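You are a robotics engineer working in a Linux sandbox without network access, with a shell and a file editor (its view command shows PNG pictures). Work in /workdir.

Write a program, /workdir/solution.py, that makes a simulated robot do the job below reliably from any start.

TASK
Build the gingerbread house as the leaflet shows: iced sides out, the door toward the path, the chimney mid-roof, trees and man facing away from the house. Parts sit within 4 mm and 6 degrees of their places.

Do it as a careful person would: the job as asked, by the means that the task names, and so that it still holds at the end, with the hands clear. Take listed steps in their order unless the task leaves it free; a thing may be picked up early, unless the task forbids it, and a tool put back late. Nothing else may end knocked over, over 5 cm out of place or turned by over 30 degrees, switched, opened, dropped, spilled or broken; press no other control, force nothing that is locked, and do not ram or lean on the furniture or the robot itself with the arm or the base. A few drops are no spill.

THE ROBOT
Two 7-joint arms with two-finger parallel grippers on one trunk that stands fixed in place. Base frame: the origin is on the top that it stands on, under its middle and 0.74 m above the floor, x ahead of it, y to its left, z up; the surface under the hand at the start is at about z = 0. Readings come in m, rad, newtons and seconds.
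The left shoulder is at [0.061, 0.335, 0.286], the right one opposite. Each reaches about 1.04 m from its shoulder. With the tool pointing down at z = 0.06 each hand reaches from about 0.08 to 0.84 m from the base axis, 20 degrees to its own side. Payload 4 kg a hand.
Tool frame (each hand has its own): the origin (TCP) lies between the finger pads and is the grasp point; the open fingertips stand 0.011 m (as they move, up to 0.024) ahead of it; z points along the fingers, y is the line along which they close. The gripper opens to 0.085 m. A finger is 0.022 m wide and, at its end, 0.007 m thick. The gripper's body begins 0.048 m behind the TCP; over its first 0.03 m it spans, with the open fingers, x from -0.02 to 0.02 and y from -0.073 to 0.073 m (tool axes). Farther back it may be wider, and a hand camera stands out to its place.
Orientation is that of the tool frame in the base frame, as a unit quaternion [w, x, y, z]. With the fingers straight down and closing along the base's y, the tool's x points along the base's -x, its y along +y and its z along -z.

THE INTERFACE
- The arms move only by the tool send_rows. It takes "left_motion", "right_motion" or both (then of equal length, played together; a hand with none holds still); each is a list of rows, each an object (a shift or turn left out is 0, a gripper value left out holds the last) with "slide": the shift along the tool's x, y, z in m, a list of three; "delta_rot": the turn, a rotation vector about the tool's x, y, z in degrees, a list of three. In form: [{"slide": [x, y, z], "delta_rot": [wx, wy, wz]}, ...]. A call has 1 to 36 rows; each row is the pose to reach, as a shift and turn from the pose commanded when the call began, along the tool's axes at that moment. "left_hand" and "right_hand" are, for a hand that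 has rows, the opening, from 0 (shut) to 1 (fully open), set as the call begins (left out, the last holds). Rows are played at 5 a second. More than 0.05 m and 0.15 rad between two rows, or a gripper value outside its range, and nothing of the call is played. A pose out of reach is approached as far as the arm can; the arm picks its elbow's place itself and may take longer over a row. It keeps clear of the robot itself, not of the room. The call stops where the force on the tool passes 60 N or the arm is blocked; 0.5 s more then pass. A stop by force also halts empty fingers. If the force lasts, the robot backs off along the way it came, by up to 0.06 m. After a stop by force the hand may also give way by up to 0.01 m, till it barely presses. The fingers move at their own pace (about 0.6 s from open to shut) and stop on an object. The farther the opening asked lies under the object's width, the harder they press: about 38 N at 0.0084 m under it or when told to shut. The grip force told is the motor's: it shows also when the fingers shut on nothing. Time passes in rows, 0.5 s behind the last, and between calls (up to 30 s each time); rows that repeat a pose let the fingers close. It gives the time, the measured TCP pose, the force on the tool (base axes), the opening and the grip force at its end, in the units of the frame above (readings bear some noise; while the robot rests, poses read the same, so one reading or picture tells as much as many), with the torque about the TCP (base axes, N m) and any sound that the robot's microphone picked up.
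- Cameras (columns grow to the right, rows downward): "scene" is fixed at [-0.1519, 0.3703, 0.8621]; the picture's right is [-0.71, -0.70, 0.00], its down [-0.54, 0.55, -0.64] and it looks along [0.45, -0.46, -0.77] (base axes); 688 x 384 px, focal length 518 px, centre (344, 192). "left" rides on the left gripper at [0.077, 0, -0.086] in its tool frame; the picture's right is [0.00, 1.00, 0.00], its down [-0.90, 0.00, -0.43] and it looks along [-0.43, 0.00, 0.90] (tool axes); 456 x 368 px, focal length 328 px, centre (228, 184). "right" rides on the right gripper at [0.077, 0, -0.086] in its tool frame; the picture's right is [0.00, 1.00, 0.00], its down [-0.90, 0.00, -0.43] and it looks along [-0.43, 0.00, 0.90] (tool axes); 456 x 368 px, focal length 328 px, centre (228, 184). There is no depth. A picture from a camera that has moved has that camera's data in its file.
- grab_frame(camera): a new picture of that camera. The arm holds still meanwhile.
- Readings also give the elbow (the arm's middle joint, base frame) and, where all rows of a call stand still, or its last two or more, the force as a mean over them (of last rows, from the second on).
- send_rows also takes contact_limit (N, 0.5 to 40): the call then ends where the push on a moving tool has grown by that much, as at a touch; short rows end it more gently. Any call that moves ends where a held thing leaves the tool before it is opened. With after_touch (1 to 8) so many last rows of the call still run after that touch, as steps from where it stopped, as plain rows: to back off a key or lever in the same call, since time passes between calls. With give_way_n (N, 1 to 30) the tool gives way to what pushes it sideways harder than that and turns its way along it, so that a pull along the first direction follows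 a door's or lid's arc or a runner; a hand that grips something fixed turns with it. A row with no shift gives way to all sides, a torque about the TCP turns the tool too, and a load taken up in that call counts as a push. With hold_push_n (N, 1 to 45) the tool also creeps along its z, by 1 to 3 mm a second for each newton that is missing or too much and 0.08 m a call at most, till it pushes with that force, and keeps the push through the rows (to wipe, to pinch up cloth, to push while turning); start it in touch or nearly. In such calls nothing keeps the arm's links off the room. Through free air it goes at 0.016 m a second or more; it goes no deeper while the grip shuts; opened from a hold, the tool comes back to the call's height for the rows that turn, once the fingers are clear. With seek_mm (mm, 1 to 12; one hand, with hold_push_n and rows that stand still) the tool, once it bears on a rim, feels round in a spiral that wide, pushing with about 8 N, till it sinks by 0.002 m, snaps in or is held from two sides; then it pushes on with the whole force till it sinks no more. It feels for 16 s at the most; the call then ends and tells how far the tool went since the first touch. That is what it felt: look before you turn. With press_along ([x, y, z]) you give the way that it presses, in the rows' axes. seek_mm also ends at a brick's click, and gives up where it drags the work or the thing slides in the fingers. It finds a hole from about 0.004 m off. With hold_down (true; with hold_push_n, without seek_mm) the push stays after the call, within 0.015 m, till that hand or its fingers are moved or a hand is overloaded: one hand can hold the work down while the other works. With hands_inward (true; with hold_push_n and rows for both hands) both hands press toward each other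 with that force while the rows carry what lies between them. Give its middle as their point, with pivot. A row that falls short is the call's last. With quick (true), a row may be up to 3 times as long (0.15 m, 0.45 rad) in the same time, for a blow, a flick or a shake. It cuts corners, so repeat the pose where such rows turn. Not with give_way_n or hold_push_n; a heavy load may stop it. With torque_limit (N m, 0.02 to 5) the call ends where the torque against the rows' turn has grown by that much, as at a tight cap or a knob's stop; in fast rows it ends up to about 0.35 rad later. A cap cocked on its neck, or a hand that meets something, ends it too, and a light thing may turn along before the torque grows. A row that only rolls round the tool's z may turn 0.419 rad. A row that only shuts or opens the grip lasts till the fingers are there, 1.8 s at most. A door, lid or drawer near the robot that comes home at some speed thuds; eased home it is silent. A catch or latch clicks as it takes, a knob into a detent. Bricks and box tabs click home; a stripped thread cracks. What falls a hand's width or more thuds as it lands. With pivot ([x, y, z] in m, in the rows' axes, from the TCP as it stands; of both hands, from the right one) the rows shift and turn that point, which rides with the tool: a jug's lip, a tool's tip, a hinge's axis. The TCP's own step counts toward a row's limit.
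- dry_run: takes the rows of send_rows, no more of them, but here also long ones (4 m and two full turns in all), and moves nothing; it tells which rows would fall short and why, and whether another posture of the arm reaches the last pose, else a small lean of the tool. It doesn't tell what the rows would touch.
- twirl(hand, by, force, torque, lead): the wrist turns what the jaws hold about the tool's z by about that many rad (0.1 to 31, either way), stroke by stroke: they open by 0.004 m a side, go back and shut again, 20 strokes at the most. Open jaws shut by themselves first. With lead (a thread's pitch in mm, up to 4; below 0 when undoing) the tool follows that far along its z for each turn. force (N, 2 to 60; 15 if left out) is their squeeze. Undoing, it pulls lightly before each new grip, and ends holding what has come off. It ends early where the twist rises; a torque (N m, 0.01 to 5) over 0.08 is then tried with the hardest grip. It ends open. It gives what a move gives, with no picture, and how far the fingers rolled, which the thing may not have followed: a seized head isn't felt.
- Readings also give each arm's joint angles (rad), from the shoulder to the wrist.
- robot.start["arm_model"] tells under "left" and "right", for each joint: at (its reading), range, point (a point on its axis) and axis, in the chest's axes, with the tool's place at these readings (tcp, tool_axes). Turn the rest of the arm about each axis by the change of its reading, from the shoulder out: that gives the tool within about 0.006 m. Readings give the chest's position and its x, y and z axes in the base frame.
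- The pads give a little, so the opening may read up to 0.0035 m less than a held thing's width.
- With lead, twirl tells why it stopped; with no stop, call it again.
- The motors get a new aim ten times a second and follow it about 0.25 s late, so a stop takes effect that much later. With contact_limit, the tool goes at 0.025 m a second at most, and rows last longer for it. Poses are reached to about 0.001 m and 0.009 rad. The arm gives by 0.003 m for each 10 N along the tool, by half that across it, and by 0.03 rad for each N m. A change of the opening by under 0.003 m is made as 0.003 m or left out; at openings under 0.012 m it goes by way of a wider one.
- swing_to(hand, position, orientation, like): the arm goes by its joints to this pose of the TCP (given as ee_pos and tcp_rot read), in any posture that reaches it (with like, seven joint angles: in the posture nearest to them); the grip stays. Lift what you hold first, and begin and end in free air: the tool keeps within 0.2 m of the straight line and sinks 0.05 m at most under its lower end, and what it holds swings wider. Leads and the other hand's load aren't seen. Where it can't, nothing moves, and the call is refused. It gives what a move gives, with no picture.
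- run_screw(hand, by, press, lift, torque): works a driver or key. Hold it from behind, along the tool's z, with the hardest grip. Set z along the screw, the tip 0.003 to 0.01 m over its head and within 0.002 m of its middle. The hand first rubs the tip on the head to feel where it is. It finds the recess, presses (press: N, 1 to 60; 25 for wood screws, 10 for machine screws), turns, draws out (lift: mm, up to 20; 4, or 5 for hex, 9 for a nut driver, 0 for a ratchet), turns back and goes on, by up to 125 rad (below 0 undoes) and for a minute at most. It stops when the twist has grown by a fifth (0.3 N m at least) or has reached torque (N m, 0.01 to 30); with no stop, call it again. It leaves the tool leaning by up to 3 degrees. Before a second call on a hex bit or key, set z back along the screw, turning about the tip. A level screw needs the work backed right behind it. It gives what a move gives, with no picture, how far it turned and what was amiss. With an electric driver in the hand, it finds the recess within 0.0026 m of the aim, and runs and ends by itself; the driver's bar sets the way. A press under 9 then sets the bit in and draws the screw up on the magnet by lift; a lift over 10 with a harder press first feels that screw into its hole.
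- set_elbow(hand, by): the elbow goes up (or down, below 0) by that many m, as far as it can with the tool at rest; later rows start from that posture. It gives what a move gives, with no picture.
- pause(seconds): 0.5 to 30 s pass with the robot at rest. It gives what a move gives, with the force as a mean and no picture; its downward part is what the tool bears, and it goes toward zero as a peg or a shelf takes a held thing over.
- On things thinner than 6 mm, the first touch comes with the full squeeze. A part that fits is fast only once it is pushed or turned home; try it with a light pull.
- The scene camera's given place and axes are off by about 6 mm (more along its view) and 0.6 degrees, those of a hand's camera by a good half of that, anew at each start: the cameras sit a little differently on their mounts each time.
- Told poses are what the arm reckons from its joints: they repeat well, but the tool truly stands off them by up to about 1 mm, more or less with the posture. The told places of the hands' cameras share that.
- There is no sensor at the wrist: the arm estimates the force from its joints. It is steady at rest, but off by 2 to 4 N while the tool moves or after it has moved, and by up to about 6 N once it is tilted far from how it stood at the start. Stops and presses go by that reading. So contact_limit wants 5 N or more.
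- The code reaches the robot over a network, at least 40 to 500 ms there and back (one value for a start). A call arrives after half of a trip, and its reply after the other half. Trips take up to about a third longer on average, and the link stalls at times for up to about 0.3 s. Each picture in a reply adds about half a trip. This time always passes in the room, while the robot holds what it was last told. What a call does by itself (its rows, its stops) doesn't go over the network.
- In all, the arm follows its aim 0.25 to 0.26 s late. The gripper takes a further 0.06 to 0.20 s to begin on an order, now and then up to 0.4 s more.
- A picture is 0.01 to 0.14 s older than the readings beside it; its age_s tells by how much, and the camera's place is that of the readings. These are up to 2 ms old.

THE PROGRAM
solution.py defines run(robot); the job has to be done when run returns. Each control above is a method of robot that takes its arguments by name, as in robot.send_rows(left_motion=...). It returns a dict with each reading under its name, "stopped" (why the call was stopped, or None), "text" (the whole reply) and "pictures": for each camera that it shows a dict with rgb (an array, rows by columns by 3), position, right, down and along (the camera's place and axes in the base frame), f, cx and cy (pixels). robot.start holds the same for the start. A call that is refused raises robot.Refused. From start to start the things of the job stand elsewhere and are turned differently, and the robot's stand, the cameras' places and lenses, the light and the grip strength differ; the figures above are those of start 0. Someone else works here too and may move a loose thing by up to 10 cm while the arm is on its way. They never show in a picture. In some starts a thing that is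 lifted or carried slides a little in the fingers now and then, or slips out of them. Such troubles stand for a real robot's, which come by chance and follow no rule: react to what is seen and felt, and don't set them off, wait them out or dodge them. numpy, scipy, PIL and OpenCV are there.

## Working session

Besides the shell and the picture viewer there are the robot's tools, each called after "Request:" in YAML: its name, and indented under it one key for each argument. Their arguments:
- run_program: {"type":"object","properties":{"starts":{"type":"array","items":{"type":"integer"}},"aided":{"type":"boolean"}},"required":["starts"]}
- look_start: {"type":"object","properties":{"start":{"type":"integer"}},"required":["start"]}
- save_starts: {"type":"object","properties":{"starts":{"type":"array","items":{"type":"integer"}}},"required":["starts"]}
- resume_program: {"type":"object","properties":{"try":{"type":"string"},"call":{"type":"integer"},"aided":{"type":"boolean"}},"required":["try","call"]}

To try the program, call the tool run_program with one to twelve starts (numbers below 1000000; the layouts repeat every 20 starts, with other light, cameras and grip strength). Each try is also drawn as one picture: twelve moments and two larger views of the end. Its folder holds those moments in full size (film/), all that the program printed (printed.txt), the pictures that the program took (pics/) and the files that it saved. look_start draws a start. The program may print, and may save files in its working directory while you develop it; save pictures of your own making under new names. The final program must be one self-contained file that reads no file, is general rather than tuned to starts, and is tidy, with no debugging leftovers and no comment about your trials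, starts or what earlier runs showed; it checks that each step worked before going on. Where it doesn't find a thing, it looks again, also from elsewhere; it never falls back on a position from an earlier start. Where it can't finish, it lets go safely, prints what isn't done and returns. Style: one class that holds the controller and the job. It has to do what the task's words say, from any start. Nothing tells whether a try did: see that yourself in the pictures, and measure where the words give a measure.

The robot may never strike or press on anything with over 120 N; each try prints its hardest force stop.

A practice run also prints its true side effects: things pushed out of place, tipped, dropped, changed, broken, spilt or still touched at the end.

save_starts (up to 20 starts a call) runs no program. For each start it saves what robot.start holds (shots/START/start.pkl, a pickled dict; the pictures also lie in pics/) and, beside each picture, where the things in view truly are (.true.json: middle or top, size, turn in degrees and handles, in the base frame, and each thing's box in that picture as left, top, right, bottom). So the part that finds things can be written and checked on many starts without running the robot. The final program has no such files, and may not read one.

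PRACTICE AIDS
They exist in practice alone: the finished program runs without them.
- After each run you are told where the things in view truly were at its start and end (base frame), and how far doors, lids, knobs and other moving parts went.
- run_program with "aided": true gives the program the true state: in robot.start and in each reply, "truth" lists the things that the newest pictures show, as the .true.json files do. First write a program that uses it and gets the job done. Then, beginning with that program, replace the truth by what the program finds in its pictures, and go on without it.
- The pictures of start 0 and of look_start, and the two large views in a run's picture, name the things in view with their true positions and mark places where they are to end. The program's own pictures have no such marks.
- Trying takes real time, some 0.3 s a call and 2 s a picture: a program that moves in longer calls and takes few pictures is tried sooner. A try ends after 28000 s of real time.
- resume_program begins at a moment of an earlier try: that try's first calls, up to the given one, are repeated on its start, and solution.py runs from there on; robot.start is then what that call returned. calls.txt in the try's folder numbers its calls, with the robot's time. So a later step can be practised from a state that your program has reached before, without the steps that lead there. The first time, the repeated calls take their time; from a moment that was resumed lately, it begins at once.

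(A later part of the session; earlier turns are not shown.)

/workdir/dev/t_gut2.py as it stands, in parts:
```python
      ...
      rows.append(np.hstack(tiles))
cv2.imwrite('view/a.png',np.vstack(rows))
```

Request:
run_program:
  starts: [120,122,124,127,131,132,135,138]
  aided: true

```text
start 120: the program ran to its end; ended at 1962 s after 895 calls; force stops 0; side effects: none; picture: runs/036_start120/film.png
truly, at the start (base frame, m): cake board middle [0.309, 0.02, 0.022], turned -91.0 degrees; gingerbread wall middle [0.224, 0.212, 0.044], turned -91.0 degrees; gingerbread wall middle [0.284, 0.21, 0.044], turned -91.0 degrees; gingerbread door gable middle [0.349, 0.214, 0.062], turned -91.0 degrees; gingerbread window gable middle [0.419, 0.212, 0.062], turned -91.0 degrees; gingerbread roof middle [0.309, -0.17, 0.023], turned -91.0 degrees; gingerbread roof middle [0.409, -0.173, 0.023], turned -91.0 degrees; gingerbread chimney middle [0.343, -0.302, 0.033], turned -28.0 degrees; gingerbread tree middle [0.231, -0.123, 0.045], turned -91.0 degrees; gingerbread man middle [0.23, -0.19, 0.042], turned -91.0 degrees; gingerbread tree middle [0.228, -0.258, 0.045], turned -91.0 degrees; leaflet middle [0.598, -0.169, 0.133], turned -88.0 degrees; parts board middle [0.314, 0.02, 0.011], turned -91.0 degrees; yellow t-shirt middle [0.624, 0.186, 0.035], its own corners (two of the hem, then the upper outer ends) [[0.648, 0.126, 0.001], [0.601, 0.177, 0.001], [0.635, 0.292, 0.001], [0.663, 0.211, 0.001]], the middle of its top edge [0.645, 0.202, 0.077], 17% lying open
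truly, at the end (base frame, m): cake board middle [0.309, 0.02, 0.022], turned -91.0 degrees; gingerbread wall middle [0.339, -0.019, 0.054], turned -1.0 degrees; gingerbread wall middle [0.341, 0.057, 0.054], turned 179.0 degrees; gingerbread door gable middle [0.3, 0.02, 0.072], turned -91.0 degrees; gingerbread window gable middle [0.38, 0.018, 0.072], turned 89.0 degrees; gingerbread roof middle [0.34, 0.054, 0.107], turned 179.0 degrees; gingerbread roof middle [0.34, -0.017, 0.107], turned -1.0 degrees; gingerbread chimney middle [0.34, 0.019, 0.138], turned 89.0 degrees; gingerbread tree middle [0.255, -0.05, 0.055], turned -92.0 degrees; gingerbread man middle [0.226, -0.008, 0.052], turned -91.0 degrees; gingerbread tree middle [0.228, -0.258, 0.045], turned -91.0 degrees
Looking again: the wall slipped out of the right hand.
Looking again: the right hand got no hold on the roof.
Looking again: the tree slipped out of the right hand.
Looking again: the tree is not where it was.
Looking again: the tree is not where it was.
Looking again: the tree is not where it was.
Looking again: the tree is not where it was.
Looking again: the tree is not where it was.
Looking again: the tree is not where it was.
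Not in place: tree.

start 122: the program ran to its end; ended at 1839 s after 645 calls; force stops 0; side effects: none; picture: runs/036_start122/film.png
truly, at the start (base frame, m): cake board middle [0.335, 0.015, 0.022], turned 178.0 degrees; gingerbread wall middle [0.233, 0.214, 0.044], turned -91.0 degrees; gingerbread door gable middle [0.358, 0.218, 0.062], turned -91.0 degrees; gingerbread window gable middle [0.428, 0.217, 0.062], turned -91.0 degrees; gingerbread roof middle [0.323, -0.167, 0.023], turned -91.0 degrees; gingerbread roof middle [0.423, -0.168, 0.023], turned -91.0 degrees; gingerbread chimney middle [0.286, -0.302, 0.033], turned 169.0 degrees; gingerbread tree middle [0.245, -0.121, 0.045], turned -91.0 degrees; gingerbread man middle [0.244, -0.188, 0.042], turned -91.0 degrees; gingerbread tree middle [0.244, -0.256, 0.045], turned -91.0 degrees; leaflet middle [0.6, -0.175, 0.133], turned -90.0 degrees; parts board middle [0.326, 0.023, 0.011], turned -91.0 degrees; yellow t-shirt middle [0.624, 0.186, 0.035], its own corners (two of the hem, then the upper outer ends) [[0.648, 0.126, 0.001], [0.601, 0.177, 0.001], [0.635, 0.292, 0.001], [0.663, 0.211, 0.001]], the middle of its top edge [0.645, 0.202, 0.077], 17% lying open
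truly, at the end (base frame, m): cake board middle [0.335, 0.015, 0.022], turned 178.0 degrees; gingerbread wall middle [0.296, -0.013, 0.054], turned -93.0 degrees; gingerbread wall middle [0.372, -0.016, 0.054], turned 88.0 degrees; gingerbread door gable middle [0.336, 0.026, 0.072], turned 178.0 degrees; gingerbread window gable middle [0.332, -0.054, 0.072], turned -2.0 degrees; gingerbread roof middle [0.369, -0.016, 0.107], turned 87.0 degrees; gingerbread roof middle [0.298, -0.013, 0.107], turned -93.0 degrees; gingerbread chimney middle [0.287, -0.395, 0.012], turned -175.0 degrees; gingerbread tree middle [0.41, 0.064, 0.055], turned 178.0 degrees; gingerbread man middle [0.309, 0.098, 0.052], turned 178.0 degrees; gingerbread tree middle [0.266, 0.07, 0.055], turned 178.0 degrees
Looking again: the door gable slipped out of the left hand.
Looking again: the chimney slipped out of the right hand.
Not in place: chimney.

start 124: the program ran to its end; ended at 1252 s after 589 calls; force stops 0; side effects: none; picture: runs/036_start124/film.png
truly, at the start (base frame, m): cake board middle [0.322, 0.021, 0.022], turned -89.0 degrees; gingerbread wall middle [0.23, 0.21, 0.044], turned -89.0 degrees; gingerbread wall middle [0.29, 0.211, 0.044], turned -89.0 degrees; gingerbread door gable middle [0.355, 0.217, 0.062], turned -89.0 degrees; gingerbread window gable middle [0.425, 0.218, 0.062], turned -89.0 degrees; gingerbread roof middle [0.329, -0.169, 0.023], turned -89.0 degrees; gingerbread roof middle [0.429, -0.167, 0.023], turned -89.0 degrees; gingerbread chimney middle [0.282, -0.337, 0.015], turned 90.0 degrees; gingerbread tree middle [0.25, -0.125, 0.045], turned -89.0 degrees; gingerbread man middle [0.251, -0.192, 0.042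], turned -89.0 degrees; gingerbread tree middle [0.252, -0.26, 0.045], turned -89.0 degrees; leaflet middle [0.6, -0.175, 0.133], turned -90.0 degrees; yellow t-shirt middle [0.624, 0.186, 0.035], its own corners (two of the hem, then the upper outer ends) [[0.648, 0.126, 0.001], [0.601, 0.177, 0.001], [0.635, 0.292, 0.001], [0.663, 0.211, 0.001]], the middle of its top edge [0.645, 0.202, 0.077], 17% lying open; parts board middle [0.327, 0.021, 0.011], turned -89.0 degrees
truly, at the end (base frame, m): cake board middle [0.322, 0.021, 0.022], turned -89.0 degrees; gingerbread wall middle [0.352, 0.06, 0.054], turned -179.0 degrees; gingerbread wall middle [0.353, -0.016, 0.054], turned 1.0 degrees; gingerbread door gable middle [0.313, 0.021, 0.072], turned -89.0 degrees; gingerbread window gable middle [0.393, 0.022, 0.072], turned 91.0 degrees; gingerbread roof middle [0.353, 0.057, 0.107], turned -179.0 degrees; gingerbread roof middle [0.353, -0.014, 0.107], turned 1.0 degrees; gingerbread chimney middle [0.353, 0.022, 0.138], turned 91.0 degrees; gingerbread tree middle [0.269, 0.093, 0.055], turned -89.0 degrees; gingerbread man middle [0.241, -0.01, 0.052], turned -90.0 degrees; gingerbread tree middle [0.271, -0.051, 0.055], turned -90.0 degrees
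Looking again: the roof slipped out of the left hand.
Looking again: the right hand got no hold on the chimney.
Looking again: the chimney slipped out of the right hand.
Looking again: the left hand did not get where it was sent.
Looking again: the left hand did not get where it was sent.
Looking again: the left hand did not get where it was sent.
The gingerbread house is built.

start 127: the program ran to its end; ended at 1054 s after 494 calls; force stops 0; side effects: none; picture: runs/036_start127/film.png
truly, at the start (base frame, m): cake board middle [0.36, 0.042, 0.022], turned -6.0 degrees; gingerbread wall middle [0.228, 0.221, 0.044], turned -90.0 degrees; gingerbread wall middle [0.288, 0.221, 0.044], turned -90.0 degrees; gingerbread door gable middle [0.353, 0.227, 0.062], turned -90.0 degrees; gingerbread window gable middle [0.423, 0.227, 0.062], turned -90.0 degrees; gingerbread roof middle [0.325, -0.158, 0.023], turned -90.0 degrees; gingerbread roof middle [0.434, -0.184, 0.023], turned -92.0 degrees; gingerbread chimney middle [0.452, -0.29, 0.033], turned -177.0 degrees; gingerbread tree middle [0.245, -0.114, 0.045], turned -90.0 degrees; gingerbread man middle [0.246, -0.181, 0.042], turned -90.0 degrees; gingerbread tree middle [0.246, -0.249, 0.045], turned -90.0 degrees; leaflet middle [0.6, -0.175, 0.133], turned -90.0 degrees; yellow t-shirt middle [0.624, 0.186, 0.035], its own corners (two of the hem, then the upper outer ends) [[0.648, 0.126, 0.001], [0.601, 0.177, 0.001], [0.635, 0.292, 0.001], [0.663, 0.211, 0.001]], the middle of its top edge [0.645, 0.202, 0.077], 17% lying open; parts board middle [0.324, 0.032, 0.011], turned -90.0 degrees
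truly, at the end (base frame, m): cake board middle [0.36, 0.042, 0.022], turned -6.0 degrees; gingerbread wall middle [0.402, 0.068, 0.054], turned 84.0 degrees; gingerbread door gable middle [0.36, 0.032, 0.072], turned -6.0 degrees; gingerbread window gable middle [0.369, 0.112, 0.072], turned 174.0 degrees; gingerbread roof middle [0.4, 0.068, 0.107], turned 84.0 degrees; gingerbread roof middle [0.329, 0.076, 0.107], turned -96.0 degrees; gingerbread chimney middle [0.364, 0.072, 0.138], turned 174.0 degrees; gingerbread tree middle [0.283, -0.001, 0.055], turned -6.0 degrees; gingerbread man middle [0.382, -0.042, 0.052], turned -6.0 degrees; gingerbread tree middle [0.427, -0.017, 0.055], turned -6.0 degrees
Looking again: the door gable slipped out of the left hand.
Looking again: the chimney slipped out of the right hand.
Looking again: the man slipped out of the left hand.
The gingerbread house is built.

start 131: the program ran to its end; ended at 921 s after 431 calls; force stops 0; side effects: none; picture: runs/036_start131/film.png
truly, at the start (base frame, m): cake board middle [0.271, 0.037, 0.022], turned -89.0 degrees; gingerbread wall middle [0.178, 0.226, 0.044], turned -89.0 degrees; gingerbread wall middle [0.238, 0.227, 0.044], turned -89.0 degrees; gingerbread door gable middle [0.303, 0.233, 0.062], turned -89.0 degrees; gingerbread window gable middle [0.373, 0.234, 0.062], turned -89.0 degrees; gingerbread roof middle [0.278, -0.153, 0.023], turned -89.0 degrees; gingerbread roof middle [0.378, -0.151, 0.023], turned -89.0 degrees; gingerbread chimney middle [0.237, -0.254, 0.033], turned -23.0 degrees; gingerbread tree middle [0.198, -0.109, 0.045], turned -89.0 degrees; gingerbread man middle [0.2, -0.176, 0.042], turned -89.0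 degrees; gingerbread tree middle [0.201, -0.244, 0.045], turned -89.0 degrees; leaflet middle [0.55, -0.175, 0.133], turned -90.0 degrees; yellow t-shirt middle [0.574, 0.186, 0.035], its own corners (two of the hem, then the upper outer ends) [[0.598, 0.126, 0.001], [0.551, 0.177, 0.001], [0.585, 0.292, 0.001], [0.613, 0.211, 0.001]], the middle of its top edge [0.595, 0.202, 0.077], 17% lying open; parts board middle [0.276, 0.037, 0.011], turned -89.0 degrees
truly, at the end (base frame, m): cake board middle [0.271, 0.037, 0.022], turned -89.0 degrees; gingerbread wall middle [0.302, 0.0, 0.054], turned 1.0 degrees; gingerbread wall middle [0.301, 0.076, 0.054], turned -179.0 degrees; gingerbread door gable middle [0.261, 0.037, 0.072], turned -89.0 degrees; gingerbread window gable middle [0.341, 0.038, 0.072], turned 91.0 degrees; gingerbread roof middle [0.302, 0.002, 0.107], turned 1.0 degrees; gingerbread roof middle [0.301, 0.073, 0.107], turned -179.0 degrees; gingerbread chimney middle [0.301, 0.037, 0.138], turned 91.0 degrees; gingerbread tree middle [0.218, 0.109, 0.055], turned -89.0 degrees; gingerbread man middle [0.189, 0.005, 0.052], turned -89.0 degrees; gingerbread tree middle [0.22, -0.036, 0.055], turned -89.0 degrees
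Looking again: the roof slipped out of the right hand.
Looking again: the roof is not where it was.
Looking again: the chimney slipped out of the left hand.
The gingerbread house is built.

start 132: the program ran to its end; ended at 856 s after 395 calls; force stops 0; side effects: none; picture: runs/036_start132/film.png
truly, at the start (base frame, m): cake board middle [0.32, -0.045, 0.022], turned -89.0 degrees; gingerbread wall middle [0.228, 0.144, 0.044], turned -89.0 degrees; gingerbread wall middle [0.288, 0.145, 0.044], turned -89.0 degrees; gingerbread door gable middle [0.353, 0.151, 0.062], turned -89.0 degrees; gingerbread window gable middle [0.423, 0.152, 0.062], turned -89.0 degrees; gingerbread roof middle [0.327, -0.235, 0.023], turned -89.0 degrees; gingerbread roof middle [0.427, -0.233, 0.023], turned -89.0 degrees; gingerbread chimney middle [0.326, -0.326, 0.033], turned -55.0 degrees; gingerbread tree middle [0.247, -0.191, 0.045], turned -89.0 degrees; gingerbread man middle [0.248, -0.258, 0.042], turned -89.0 degrees; gingerbread tree middle [0.249, -0.326, 0.045], turned -89.0 degrees; leaflet middle [0.604, -0.191, 0.133], turned -90.0 degrees; yellow t-shirt middle [0.624, 0.136, 0.035], its own corners (two of the hem, then the upper outer ends) [[0.648, 0.076, 0.001], [0.601, 0.127, 0.001], [0.635, 0.242, 0.001], [0.663, 0.16, 0.001]], the middle of its top edge [0.645, 0.152, 0.077], 17% lying open; parts board middle [0.325, -0.045, 0.011], turned -89.0 degrees
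truly, at the end (base frame, m): cake board middle [0.32, -0.045, 0.022], turned -88.0 degrees; gingerbread wall middle [0.348, -0.006, 0.054], turned -177.0 degrees; gingerbread wall middle [0.35, -0.082, 0.054], turned 1.0 degrees; gingerbread door gable middle [0.309, -0.045, 0.072], turned -89.0 degrees; gingerbread window gable middle [0.456, -0.028, 0.021], turned 31.0 degrees; gingerbread roof middle [0.327, -0.235, 0.023], turned -89.0 degrees; gingerbread roof middle [0.427, -0.233, 0.023], turned -89.0 degrees; gingerbread chimney middle [0.326, -0.326, 0.033], turned -55.0 degrees; gingerbread tree middle [0.266, 0.027, 0.055], turned -88.0 degrees; gingerbread man middle [0.239, -0.078, 0.052], turned -89.0 degrees; gingerbread tree middle [0.27, -0.118, 0.055], turned -89.0 degrees
Looking again: the window gable slipped out of the left hand.
Looking again: the window gable had to be pushed to where it can be gripped.
Not in place: window gable, roof, roof, chimney.

start 135: the program ran to its end; ended at 1167 s after 507 calls; force stops 0; side effects: none; picture: runs/036_start135/film.png
truly, at the start (base frame, m): cake board middle [0.32, 0.044, 0.022], turned -91.0 degrees; gingerbread wall middle [0.232, 0.235, 0.044], turned -91.0 degrees; gingerbread wall middle [0.292, 0.235, 0.044], turned -91.0 degrees; gingerbread door gable middle [0.357, 0.239, 0.062], turned -91.0 degrees; gingerbread window gable middle [0.427, 0.238, 0.062], turned -91.0 degrees; gingerbread roof middle [0.322, -0.146, 0.023], turned -91.0 degrees; gingerbread roof middle [0.422, -0.147, 0.023], turned -91.0 degrees; gingerbread chimney middle [0.455, -0.32, 0.015], turned -64.0 degrees; gingerbread tree middle [0.244, -0.1, 0.045], turned -91.0 degrees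; gingerbread man middle [0.243, -0.167, 0.042], turned -91.0 degrees; gingerbread tree middle [0.243, -0.235, 0.045], turned -91.0 degrees; leaflet middle [0.602, -0.17, 0.133], turned -88.0 degrees; yellow t-shirt middle [0.624, 0.186, 0.035], its own corners (two of the hem, then the upper outer ends) [[0.648, 0.126, 0.001], [0.601, 0.177, 0.001], [0.635, 0.292, 0.001], [0.663, 0.21, 0.001]], the middle of its top edge [0.645, 0.202, 0.077], 17% lying open; parts board middle [0.325, 0.044, 0.011], turned -91.0 degrees
truly, at the end (base frame, m): cake board middle [0.32, 0.044, 0.022], turned -91.0 degrees; gingerbread wall middle [0.351, 0.082, 0.054], turned 180.0 degrees; gingerbread wall middle [0.35, 0.006, 0.054], turned 0.0 degrees; gingerbread door gable middle [0.31, 0.045, 0.072], turned -90.0 degrees; gingerbread window gable middle [0.39, 0.044, 0.072], turned 90.0 degrees; gingerbread roof middle [0.351, 0.08, 0.107], turned 180.0 degrees; gingerbread roof middle [0.349, 0.009, 0.107], turned 0.0 degrees; gingerbread chimney middle [0.37, -0.021, 0.037], turned 167.0 degrees; gingerbread tree middle [0.268, 0.116, 0.055], turned -90.0 degrees; gingerbread man middle [0.237, 0.014, 0.052], turned -91.0 degrees; gingerbread tree middle [0.267, -0.027, 0.055], turned -90.0 degrees
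Looking again: the roof slipped out of the left hand.
Looking again: the chimney slipped out of the left hand.
Not in place: chimney.

start 138: the program ran to its end; ended at 927 s after 426 calls; force stops 0; side effects: none; picture: runs/036_start138/film.png
truly, at the start (base frame, m): cake board middle [0.283, 0.037, 0.022], turned -94.0 degrees; gingerbread wall middle [0.236, 0.214, 0.044], turned -89.0 degrees; gingerbread wall middle [0.296, 0.215, 0.044], turned -89.0 degrees; gingerbread door gable middle [0.361, 0.221, 0.062], turned -89.0 degrees; gingerbread window gable middle [0.431, 0.223, 0.062], turned -89.0 degrees; gingerbread roof middle [0.336, -0.164, 0.023], turned -89.0 degrees; gingerbread roof middle [0.436, -0.162, 0.023], turned -89.0 degrees; gingerbread chimney middle [0.307, -0.259, 0.033], turned -51.0 degrees; gingerbread tree middle [0.257, -0.12, 0.045], turned -89.0 degrees; gingerbread man middle [0.258, -0.187, 0.042], turned -89.0 degrees; gingerbread tree middle [0.259, -0.255, 0.045], turned -89.0 degrees; leaflet middle [0.6, -0.175, 0.133], turned -90.0 degrees; yellow t-shirt middle [0.624, 0.186, 0.035], its own corners (two of the hem, then the upper outer ends) [[0.648, 0.126, 0.001], [0.601, 0.177, 0.001], [0.635, 0.292, 0.001], [0.663, 0.21, 0.001]], the middle of its top edge [0.645, 0.202, 0.077], 17% lying open; parts board middle [0.334, 0.026, 0.011], turned -89.0 degrees
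truly, at the end (base frame, m): cake board middle [0.283, 0.037, 0.022], turned -94.0 degrees; gingerbread wall middle [0.317, 0.073, 0.054], turned 177.0 degrees; gingerbread door gable middle [0.274, 0.038, 0.072], turned -94.0 degrees; gingerbread window gable middle [0.354, 0.033, 0.072], turned 86.0 degrees; gingerbread roof middle [0.317, 0.071, 0.107], turned 177.0 degrees; gingerbread tree middle [0.244, 0.055, 0.029], turned 171.0 degrees; gingerbread man middle [0.2, 0.012, 0.052], turned -93.0 degrees; gingerbread tree middle [0.236, 0.112, 0.055], turned -93.0 degrees
Looking again: the roof slipped out of the left hand.
Looking again: the tree slipped out of the right hand.
Not in place: tree.
```

```bash
cd /workdir && echo 120; W=175 ./lg 036_start120 'INDUCED|PLAN (tree|none)|refit.*tree|part tree|>>>' | awk '/INDUCED DROP tree/{f=1} f' | sed -n 1,26p; echo 122;  W=150 ./lg 036_start122 'INDUCED DROP chim|PLAN (chim|none)|part chim|NOT IN' | tail -n 8; echo 132; W=175 ./lg 036_start132 'INDUCED|PLAN (win|none)|part win|NOT IN|close win' | sed -n 3,14p
```

```text
120
[688.2 c343] INDUCED DROP tree 10 14 [259.3 78.1 156.5 -0.2 -0.3 -91.]
[689.4 c344] >>> Looking again: the tree slipped out of the right hand.
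[741.1 c373] refit L114 tree [0.2 -0.3 -0.6 -0.3 -0.3 -0.5] sup 0.80 share 0.65 len 84 ERR [-0.2 -0.8 -2.2] yaw -91.8/-91.0 tilt 0
[741.1 c373] part tree [259.8 107.7 58.7 -102.6 -100.4 -40.9] ERR [-0. 1.3 -0.8] yaw 88.5/89.0 tilt 136
[741.1 c373] part tree [227.7 -258.8 10.1 -0.3 0.1 -91.8] ERR [-0.2 -0.8 -2.2] yaw -91.8/-91.0 tilt 0
[741.1 c373] PLAN tree [259.8 107.7 58.7 -102.6 -100.4 -40.9] left grasp [13.2 0. 9.7 0. -30. 0.] w 5.8 cost 16.84 two 
[779.6 c378] refit L115 tree [-0.3 0.2 -0.1 -0.6 -0. 0.7] sup 0.96 share 0.54 len 54 ERR [0.5 1.1 -1.] yaw 87.5/89.0 tilt 136
[779.6 c378] refit L115 tree [-1.3 -0.1 -0. 0. -0. -0.3] sup 0.72 share 0.49 len 32 ERR [0.3 -0.3 8.7] yaw 88.1/89.0 tilt 136
[820.3 c396] refit L119 tree [0.6 -0. 0.1 -0. 0.2 0.] sup -0.04 share 0.61 len 0 ERR [-0.4 -1.3 -1.] yaw 32.3/31.0 tilt 77
[820.3 c396] >>> Looking again: the tree is not where it was.
[905.9 c435] refit L131 tree [-1.5 -0.4 2.5 0.4 -0.4 -0.9] sup 0.83 share 0.63 len 409 ERR [0.5 1. -0.8] yaw 88.1/89.0 tilt 136
[905.9 c435] refit L131 tree [-0.4 0.2 0.5 0.2 0.4 0.] sup 0.85 share 0.64 len 85 ERR [-0. -0.6 -1.8] yaw -91.8/-91.0 tilt 0
[905.9 c435] part tree [259.2 107.5 58.9 -103.1 -100.4 -40.6] ERR [0.5 1. -0.8] yaw 88.1/89.0 tilt 136
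[905.9 c435] part tree [227.9 -258.5 10.6 0.1 0.3 -91.8] ERR [-0. -0.6 -1.8] yaw -91.8/-91.0 tilt 0
[905.9 c435] PLAN tree [259.2 107.5 58.9 -103.1 -100.4 -40.6] left grasp [13.2 0. 9.7 46.6 -0. -173.9] w 5.8 cost 17.13 two 
[941.4 c441] refit L132 tree [0. -0.3 0.2 -1. -0. 0.3] sup 0.91 share 0.59 len 38 ERR [0.8 1.1 -0.9] yaw 87.7/89.0 tilt 136
[941.4 c441] refit L132 tree [-0.8 0.1 0. -0. -0. -0.1] sup 0.46 share -0.20 len 51 ERR [0.8 0.3 8.6] yaw 87.9/89.0 tilt 136
[974.5 c457] refit L136 tree [1. 0. -0.2 -0.3 0.4 0.3] sup 0.91 share 0.63 len 8 ERR [0.2 0.8 1.] yaw 33.4/33.0 tilt 76
[974.5 c457] >>> Looking again: the tree is not where it was.
[1052.7 c495] refit L148 tree [-0.2 -0.2 -0.1 0.3 0.5 -0.9] sup 0.86 share 0.62 len 404 ERR [-0.3 1.3 -0.8] yaw 89.0/88.0 tilt 136
[1052.7 c495] refit L148 tree [-0.1 -0. -0.5 0.3 0.1 0.1] sup 0.83 share 0.65 len 86 ERR [-0.2 -0.6 -2.2] yaw -91.6/-91.0 tilt 0
[1052.7 c495] part tree [259.1 107.6 58.7 -102.8 -100.7 -41.9] ERR [-0.3 1.3 -0.8] yaw 89.0/88.0 tilt 136
[1052.7 c495] part tree [227.9 -258.4 10.1 0.4 0.1 -91.6] ERR [-0.2 -0.6 -2.2] yaw -91.6/-91.0 tilt 0
[1052.7 c495] PLAN tree [259.1 107.6 58.7 -102.8 -100.7 -41.9] right grasp [13.2 0. 9.7 46.6 -0. -173.9] w 5.8 cost 17.62 two 
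[1086.2 c501] refit L149 tree [0.3 -0.5 0. -0.9 -0.1 -0.1] sup 0.99 share 0.54 len 44 ERR [-0.3 1.4 -0.6] yaw 89.1/88.0 tilt 136
[1086.2 c501] refit L149 tree [-0.6 -0.5 0. -0. 0. 0.] sup 0.51 share -0.18 len 50 ERR [-0.9 0.9 8.6] yaw 88.5/88.0 tilt 136
122
[1299.7 c491] part chimney None 
[1299.7 c492] NOT IN REACH left hand would fall short: row 28, 29, 30, 31 (row 28: the arm would meet the robot's body; short by 0.004 m and 2.339 rad
[1443.7 c546] part chimney None 
[1494.8 c559] part chimney None 
[1561.5 c575] part chimney None 
[1678.0 c613] part chimney None 
[1729.7 c626] part chimney None 
[1799.3 c642] part chimney None 
132
[240.6 c118] close window gable [423.8 150.7 12. 0. -0. -89.5] ERR [0.8 -1.3 -0.2] yaw -89.5/-89.0 tilt 0
[258.0 c126] INDUCED DROP window gable 31 37 [404. -14.6 115.3 0.1 0.1 61.8]
[318.4 c157] part window gable [436.7 -4. 26.1 89.9 18.9 -7.3] ERR [-0. -0.4 -0.4] yaw 7.7/7.0 tilt 92
[318.4 c157] PLAN none window gable
[437.5 c212] part window gable [436.7 -3.8 26. 90. 19. -7.3] ERR [-0.1 -0.2 -0.7] yaw 7.8/7.0 tilt 92
[437.5 c212] PLAN window gable [436.7 -3.8 26. 90. 19. -7.3] right grasp [-35. 17.9 99. 89.5 -10. 36.4] w 0 cost 12.75 two PUSH [11.4 27.8 0.]
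[528.0 c251] part window gable [431.4 15. 27.8 92.4 36.5 11.] ERR [0.3 -0. -1.1] yaw 31.3/31.0 tilt 98
[528.0 c251] PLAN none window gable
[641.3 c302] part window gable [431.5 14.9 27.6 92.3 36.5 11.] ERR [0.4 -0.1 -1.2] yaw 31.3/31.0 tilt 98
[641.3 c302] PLAN none window gable
[758.7 c360] part window gable [431.4 14.3 28.4 92.6 37. 11.1] ERR [-0.5 -0.5 -0.8] yaw 31.7/31.0 tilt 98
[758.7 c360] PLAN none window gable
```

```bash
cd /workdir && python - <<'E'
import cv2,numpy as np
T=[]
for s in (120,122,132,135,138):
    im=cv2.imread(sorted(__import__('glob').glob(f'runs/036_start{s}/film/*.png'))[-1]); h,w=im.shape[:2]
    c=im[int(h*.12):int(h*.88),int(w*.25):int(w*.8)]; c=cv2.resize(c,(560,430),interpolation=cv2.INTER_CUBIC); cv2.putText(c,str(s),(5,20),0,.7,(0,255,255),2); T.append(c)
T.append(0*T[0]); cv2.imwrite('view/a.png',np.vstack([np.hstack(T[:3]),np.hstack(T[3:])]))
E
```

```text
(no output)
```

View /workdir/view/a.png

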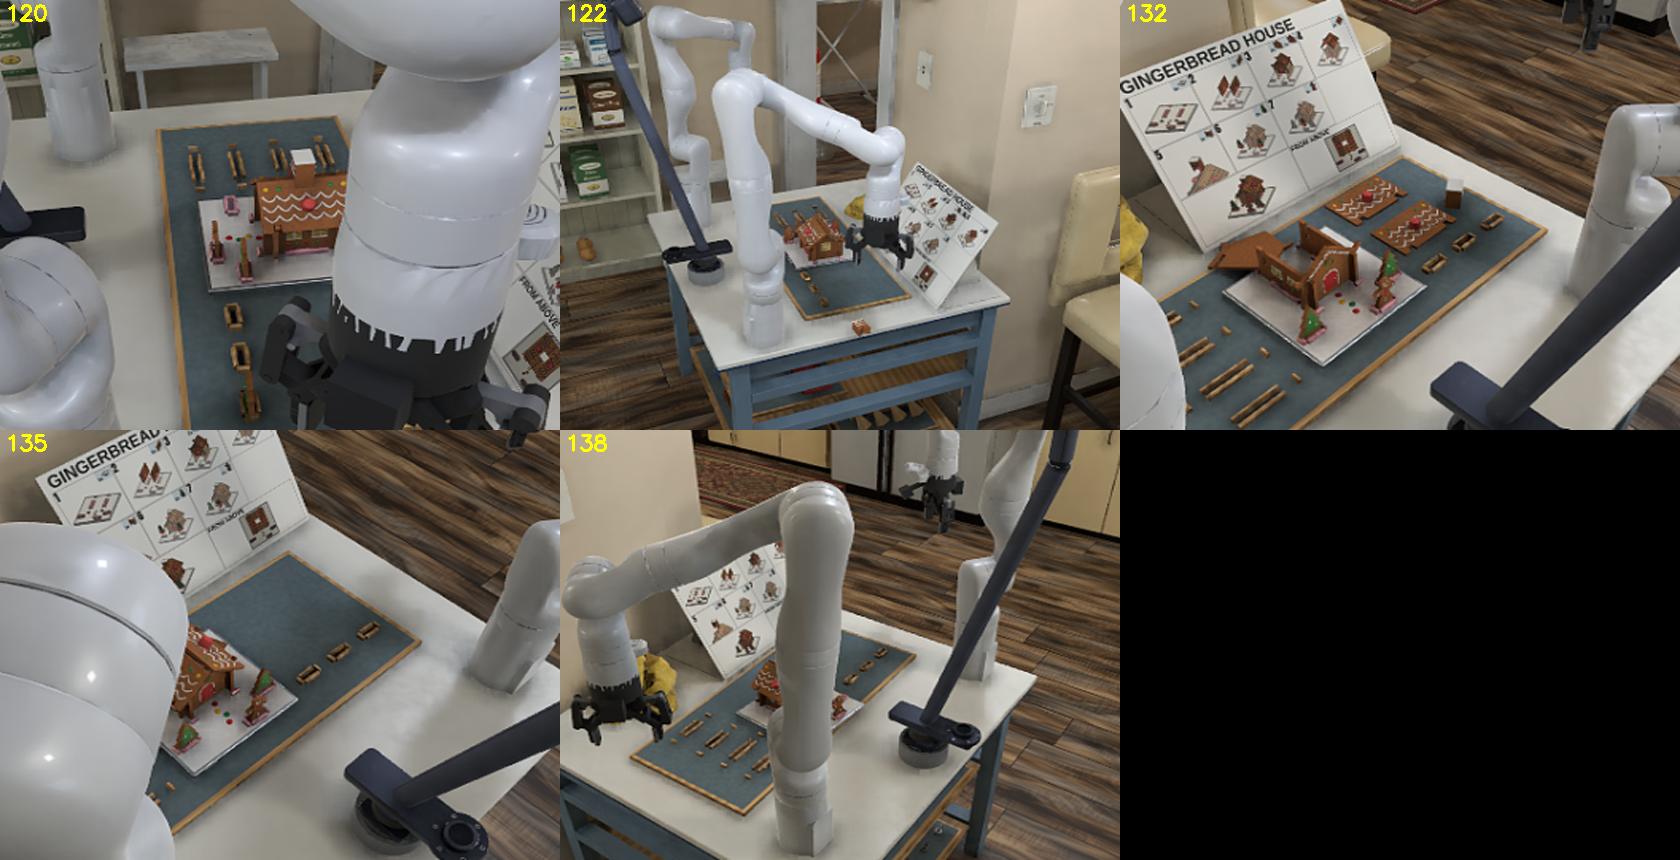

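```bash
cd /workdir; ls; ls runs 2>/dev/null | tail -5; wc -l src/*.py
```

```text
__pycache__
build.sh
dev
e1.py
e10.py
e11.py
e12.py
e13.py
e14.py
e2.py
e3.py
e4.py
e5.py
e6.py
e7.py
e8.py
e9.py
lg
pics
py
runs
shots
solution.py
src
start0
t1.py
t2.py
t3.py
t4.py
view
036_start131
036_start132
036_start135
036_start138
fake
   90 src/a_geometry.py
  201 src/b_shapes.py
   90 src/c_render.py
  372 src/d_vision.py
  135 src/e_arms.py
  835 src/f_job.py
 1723 total
```

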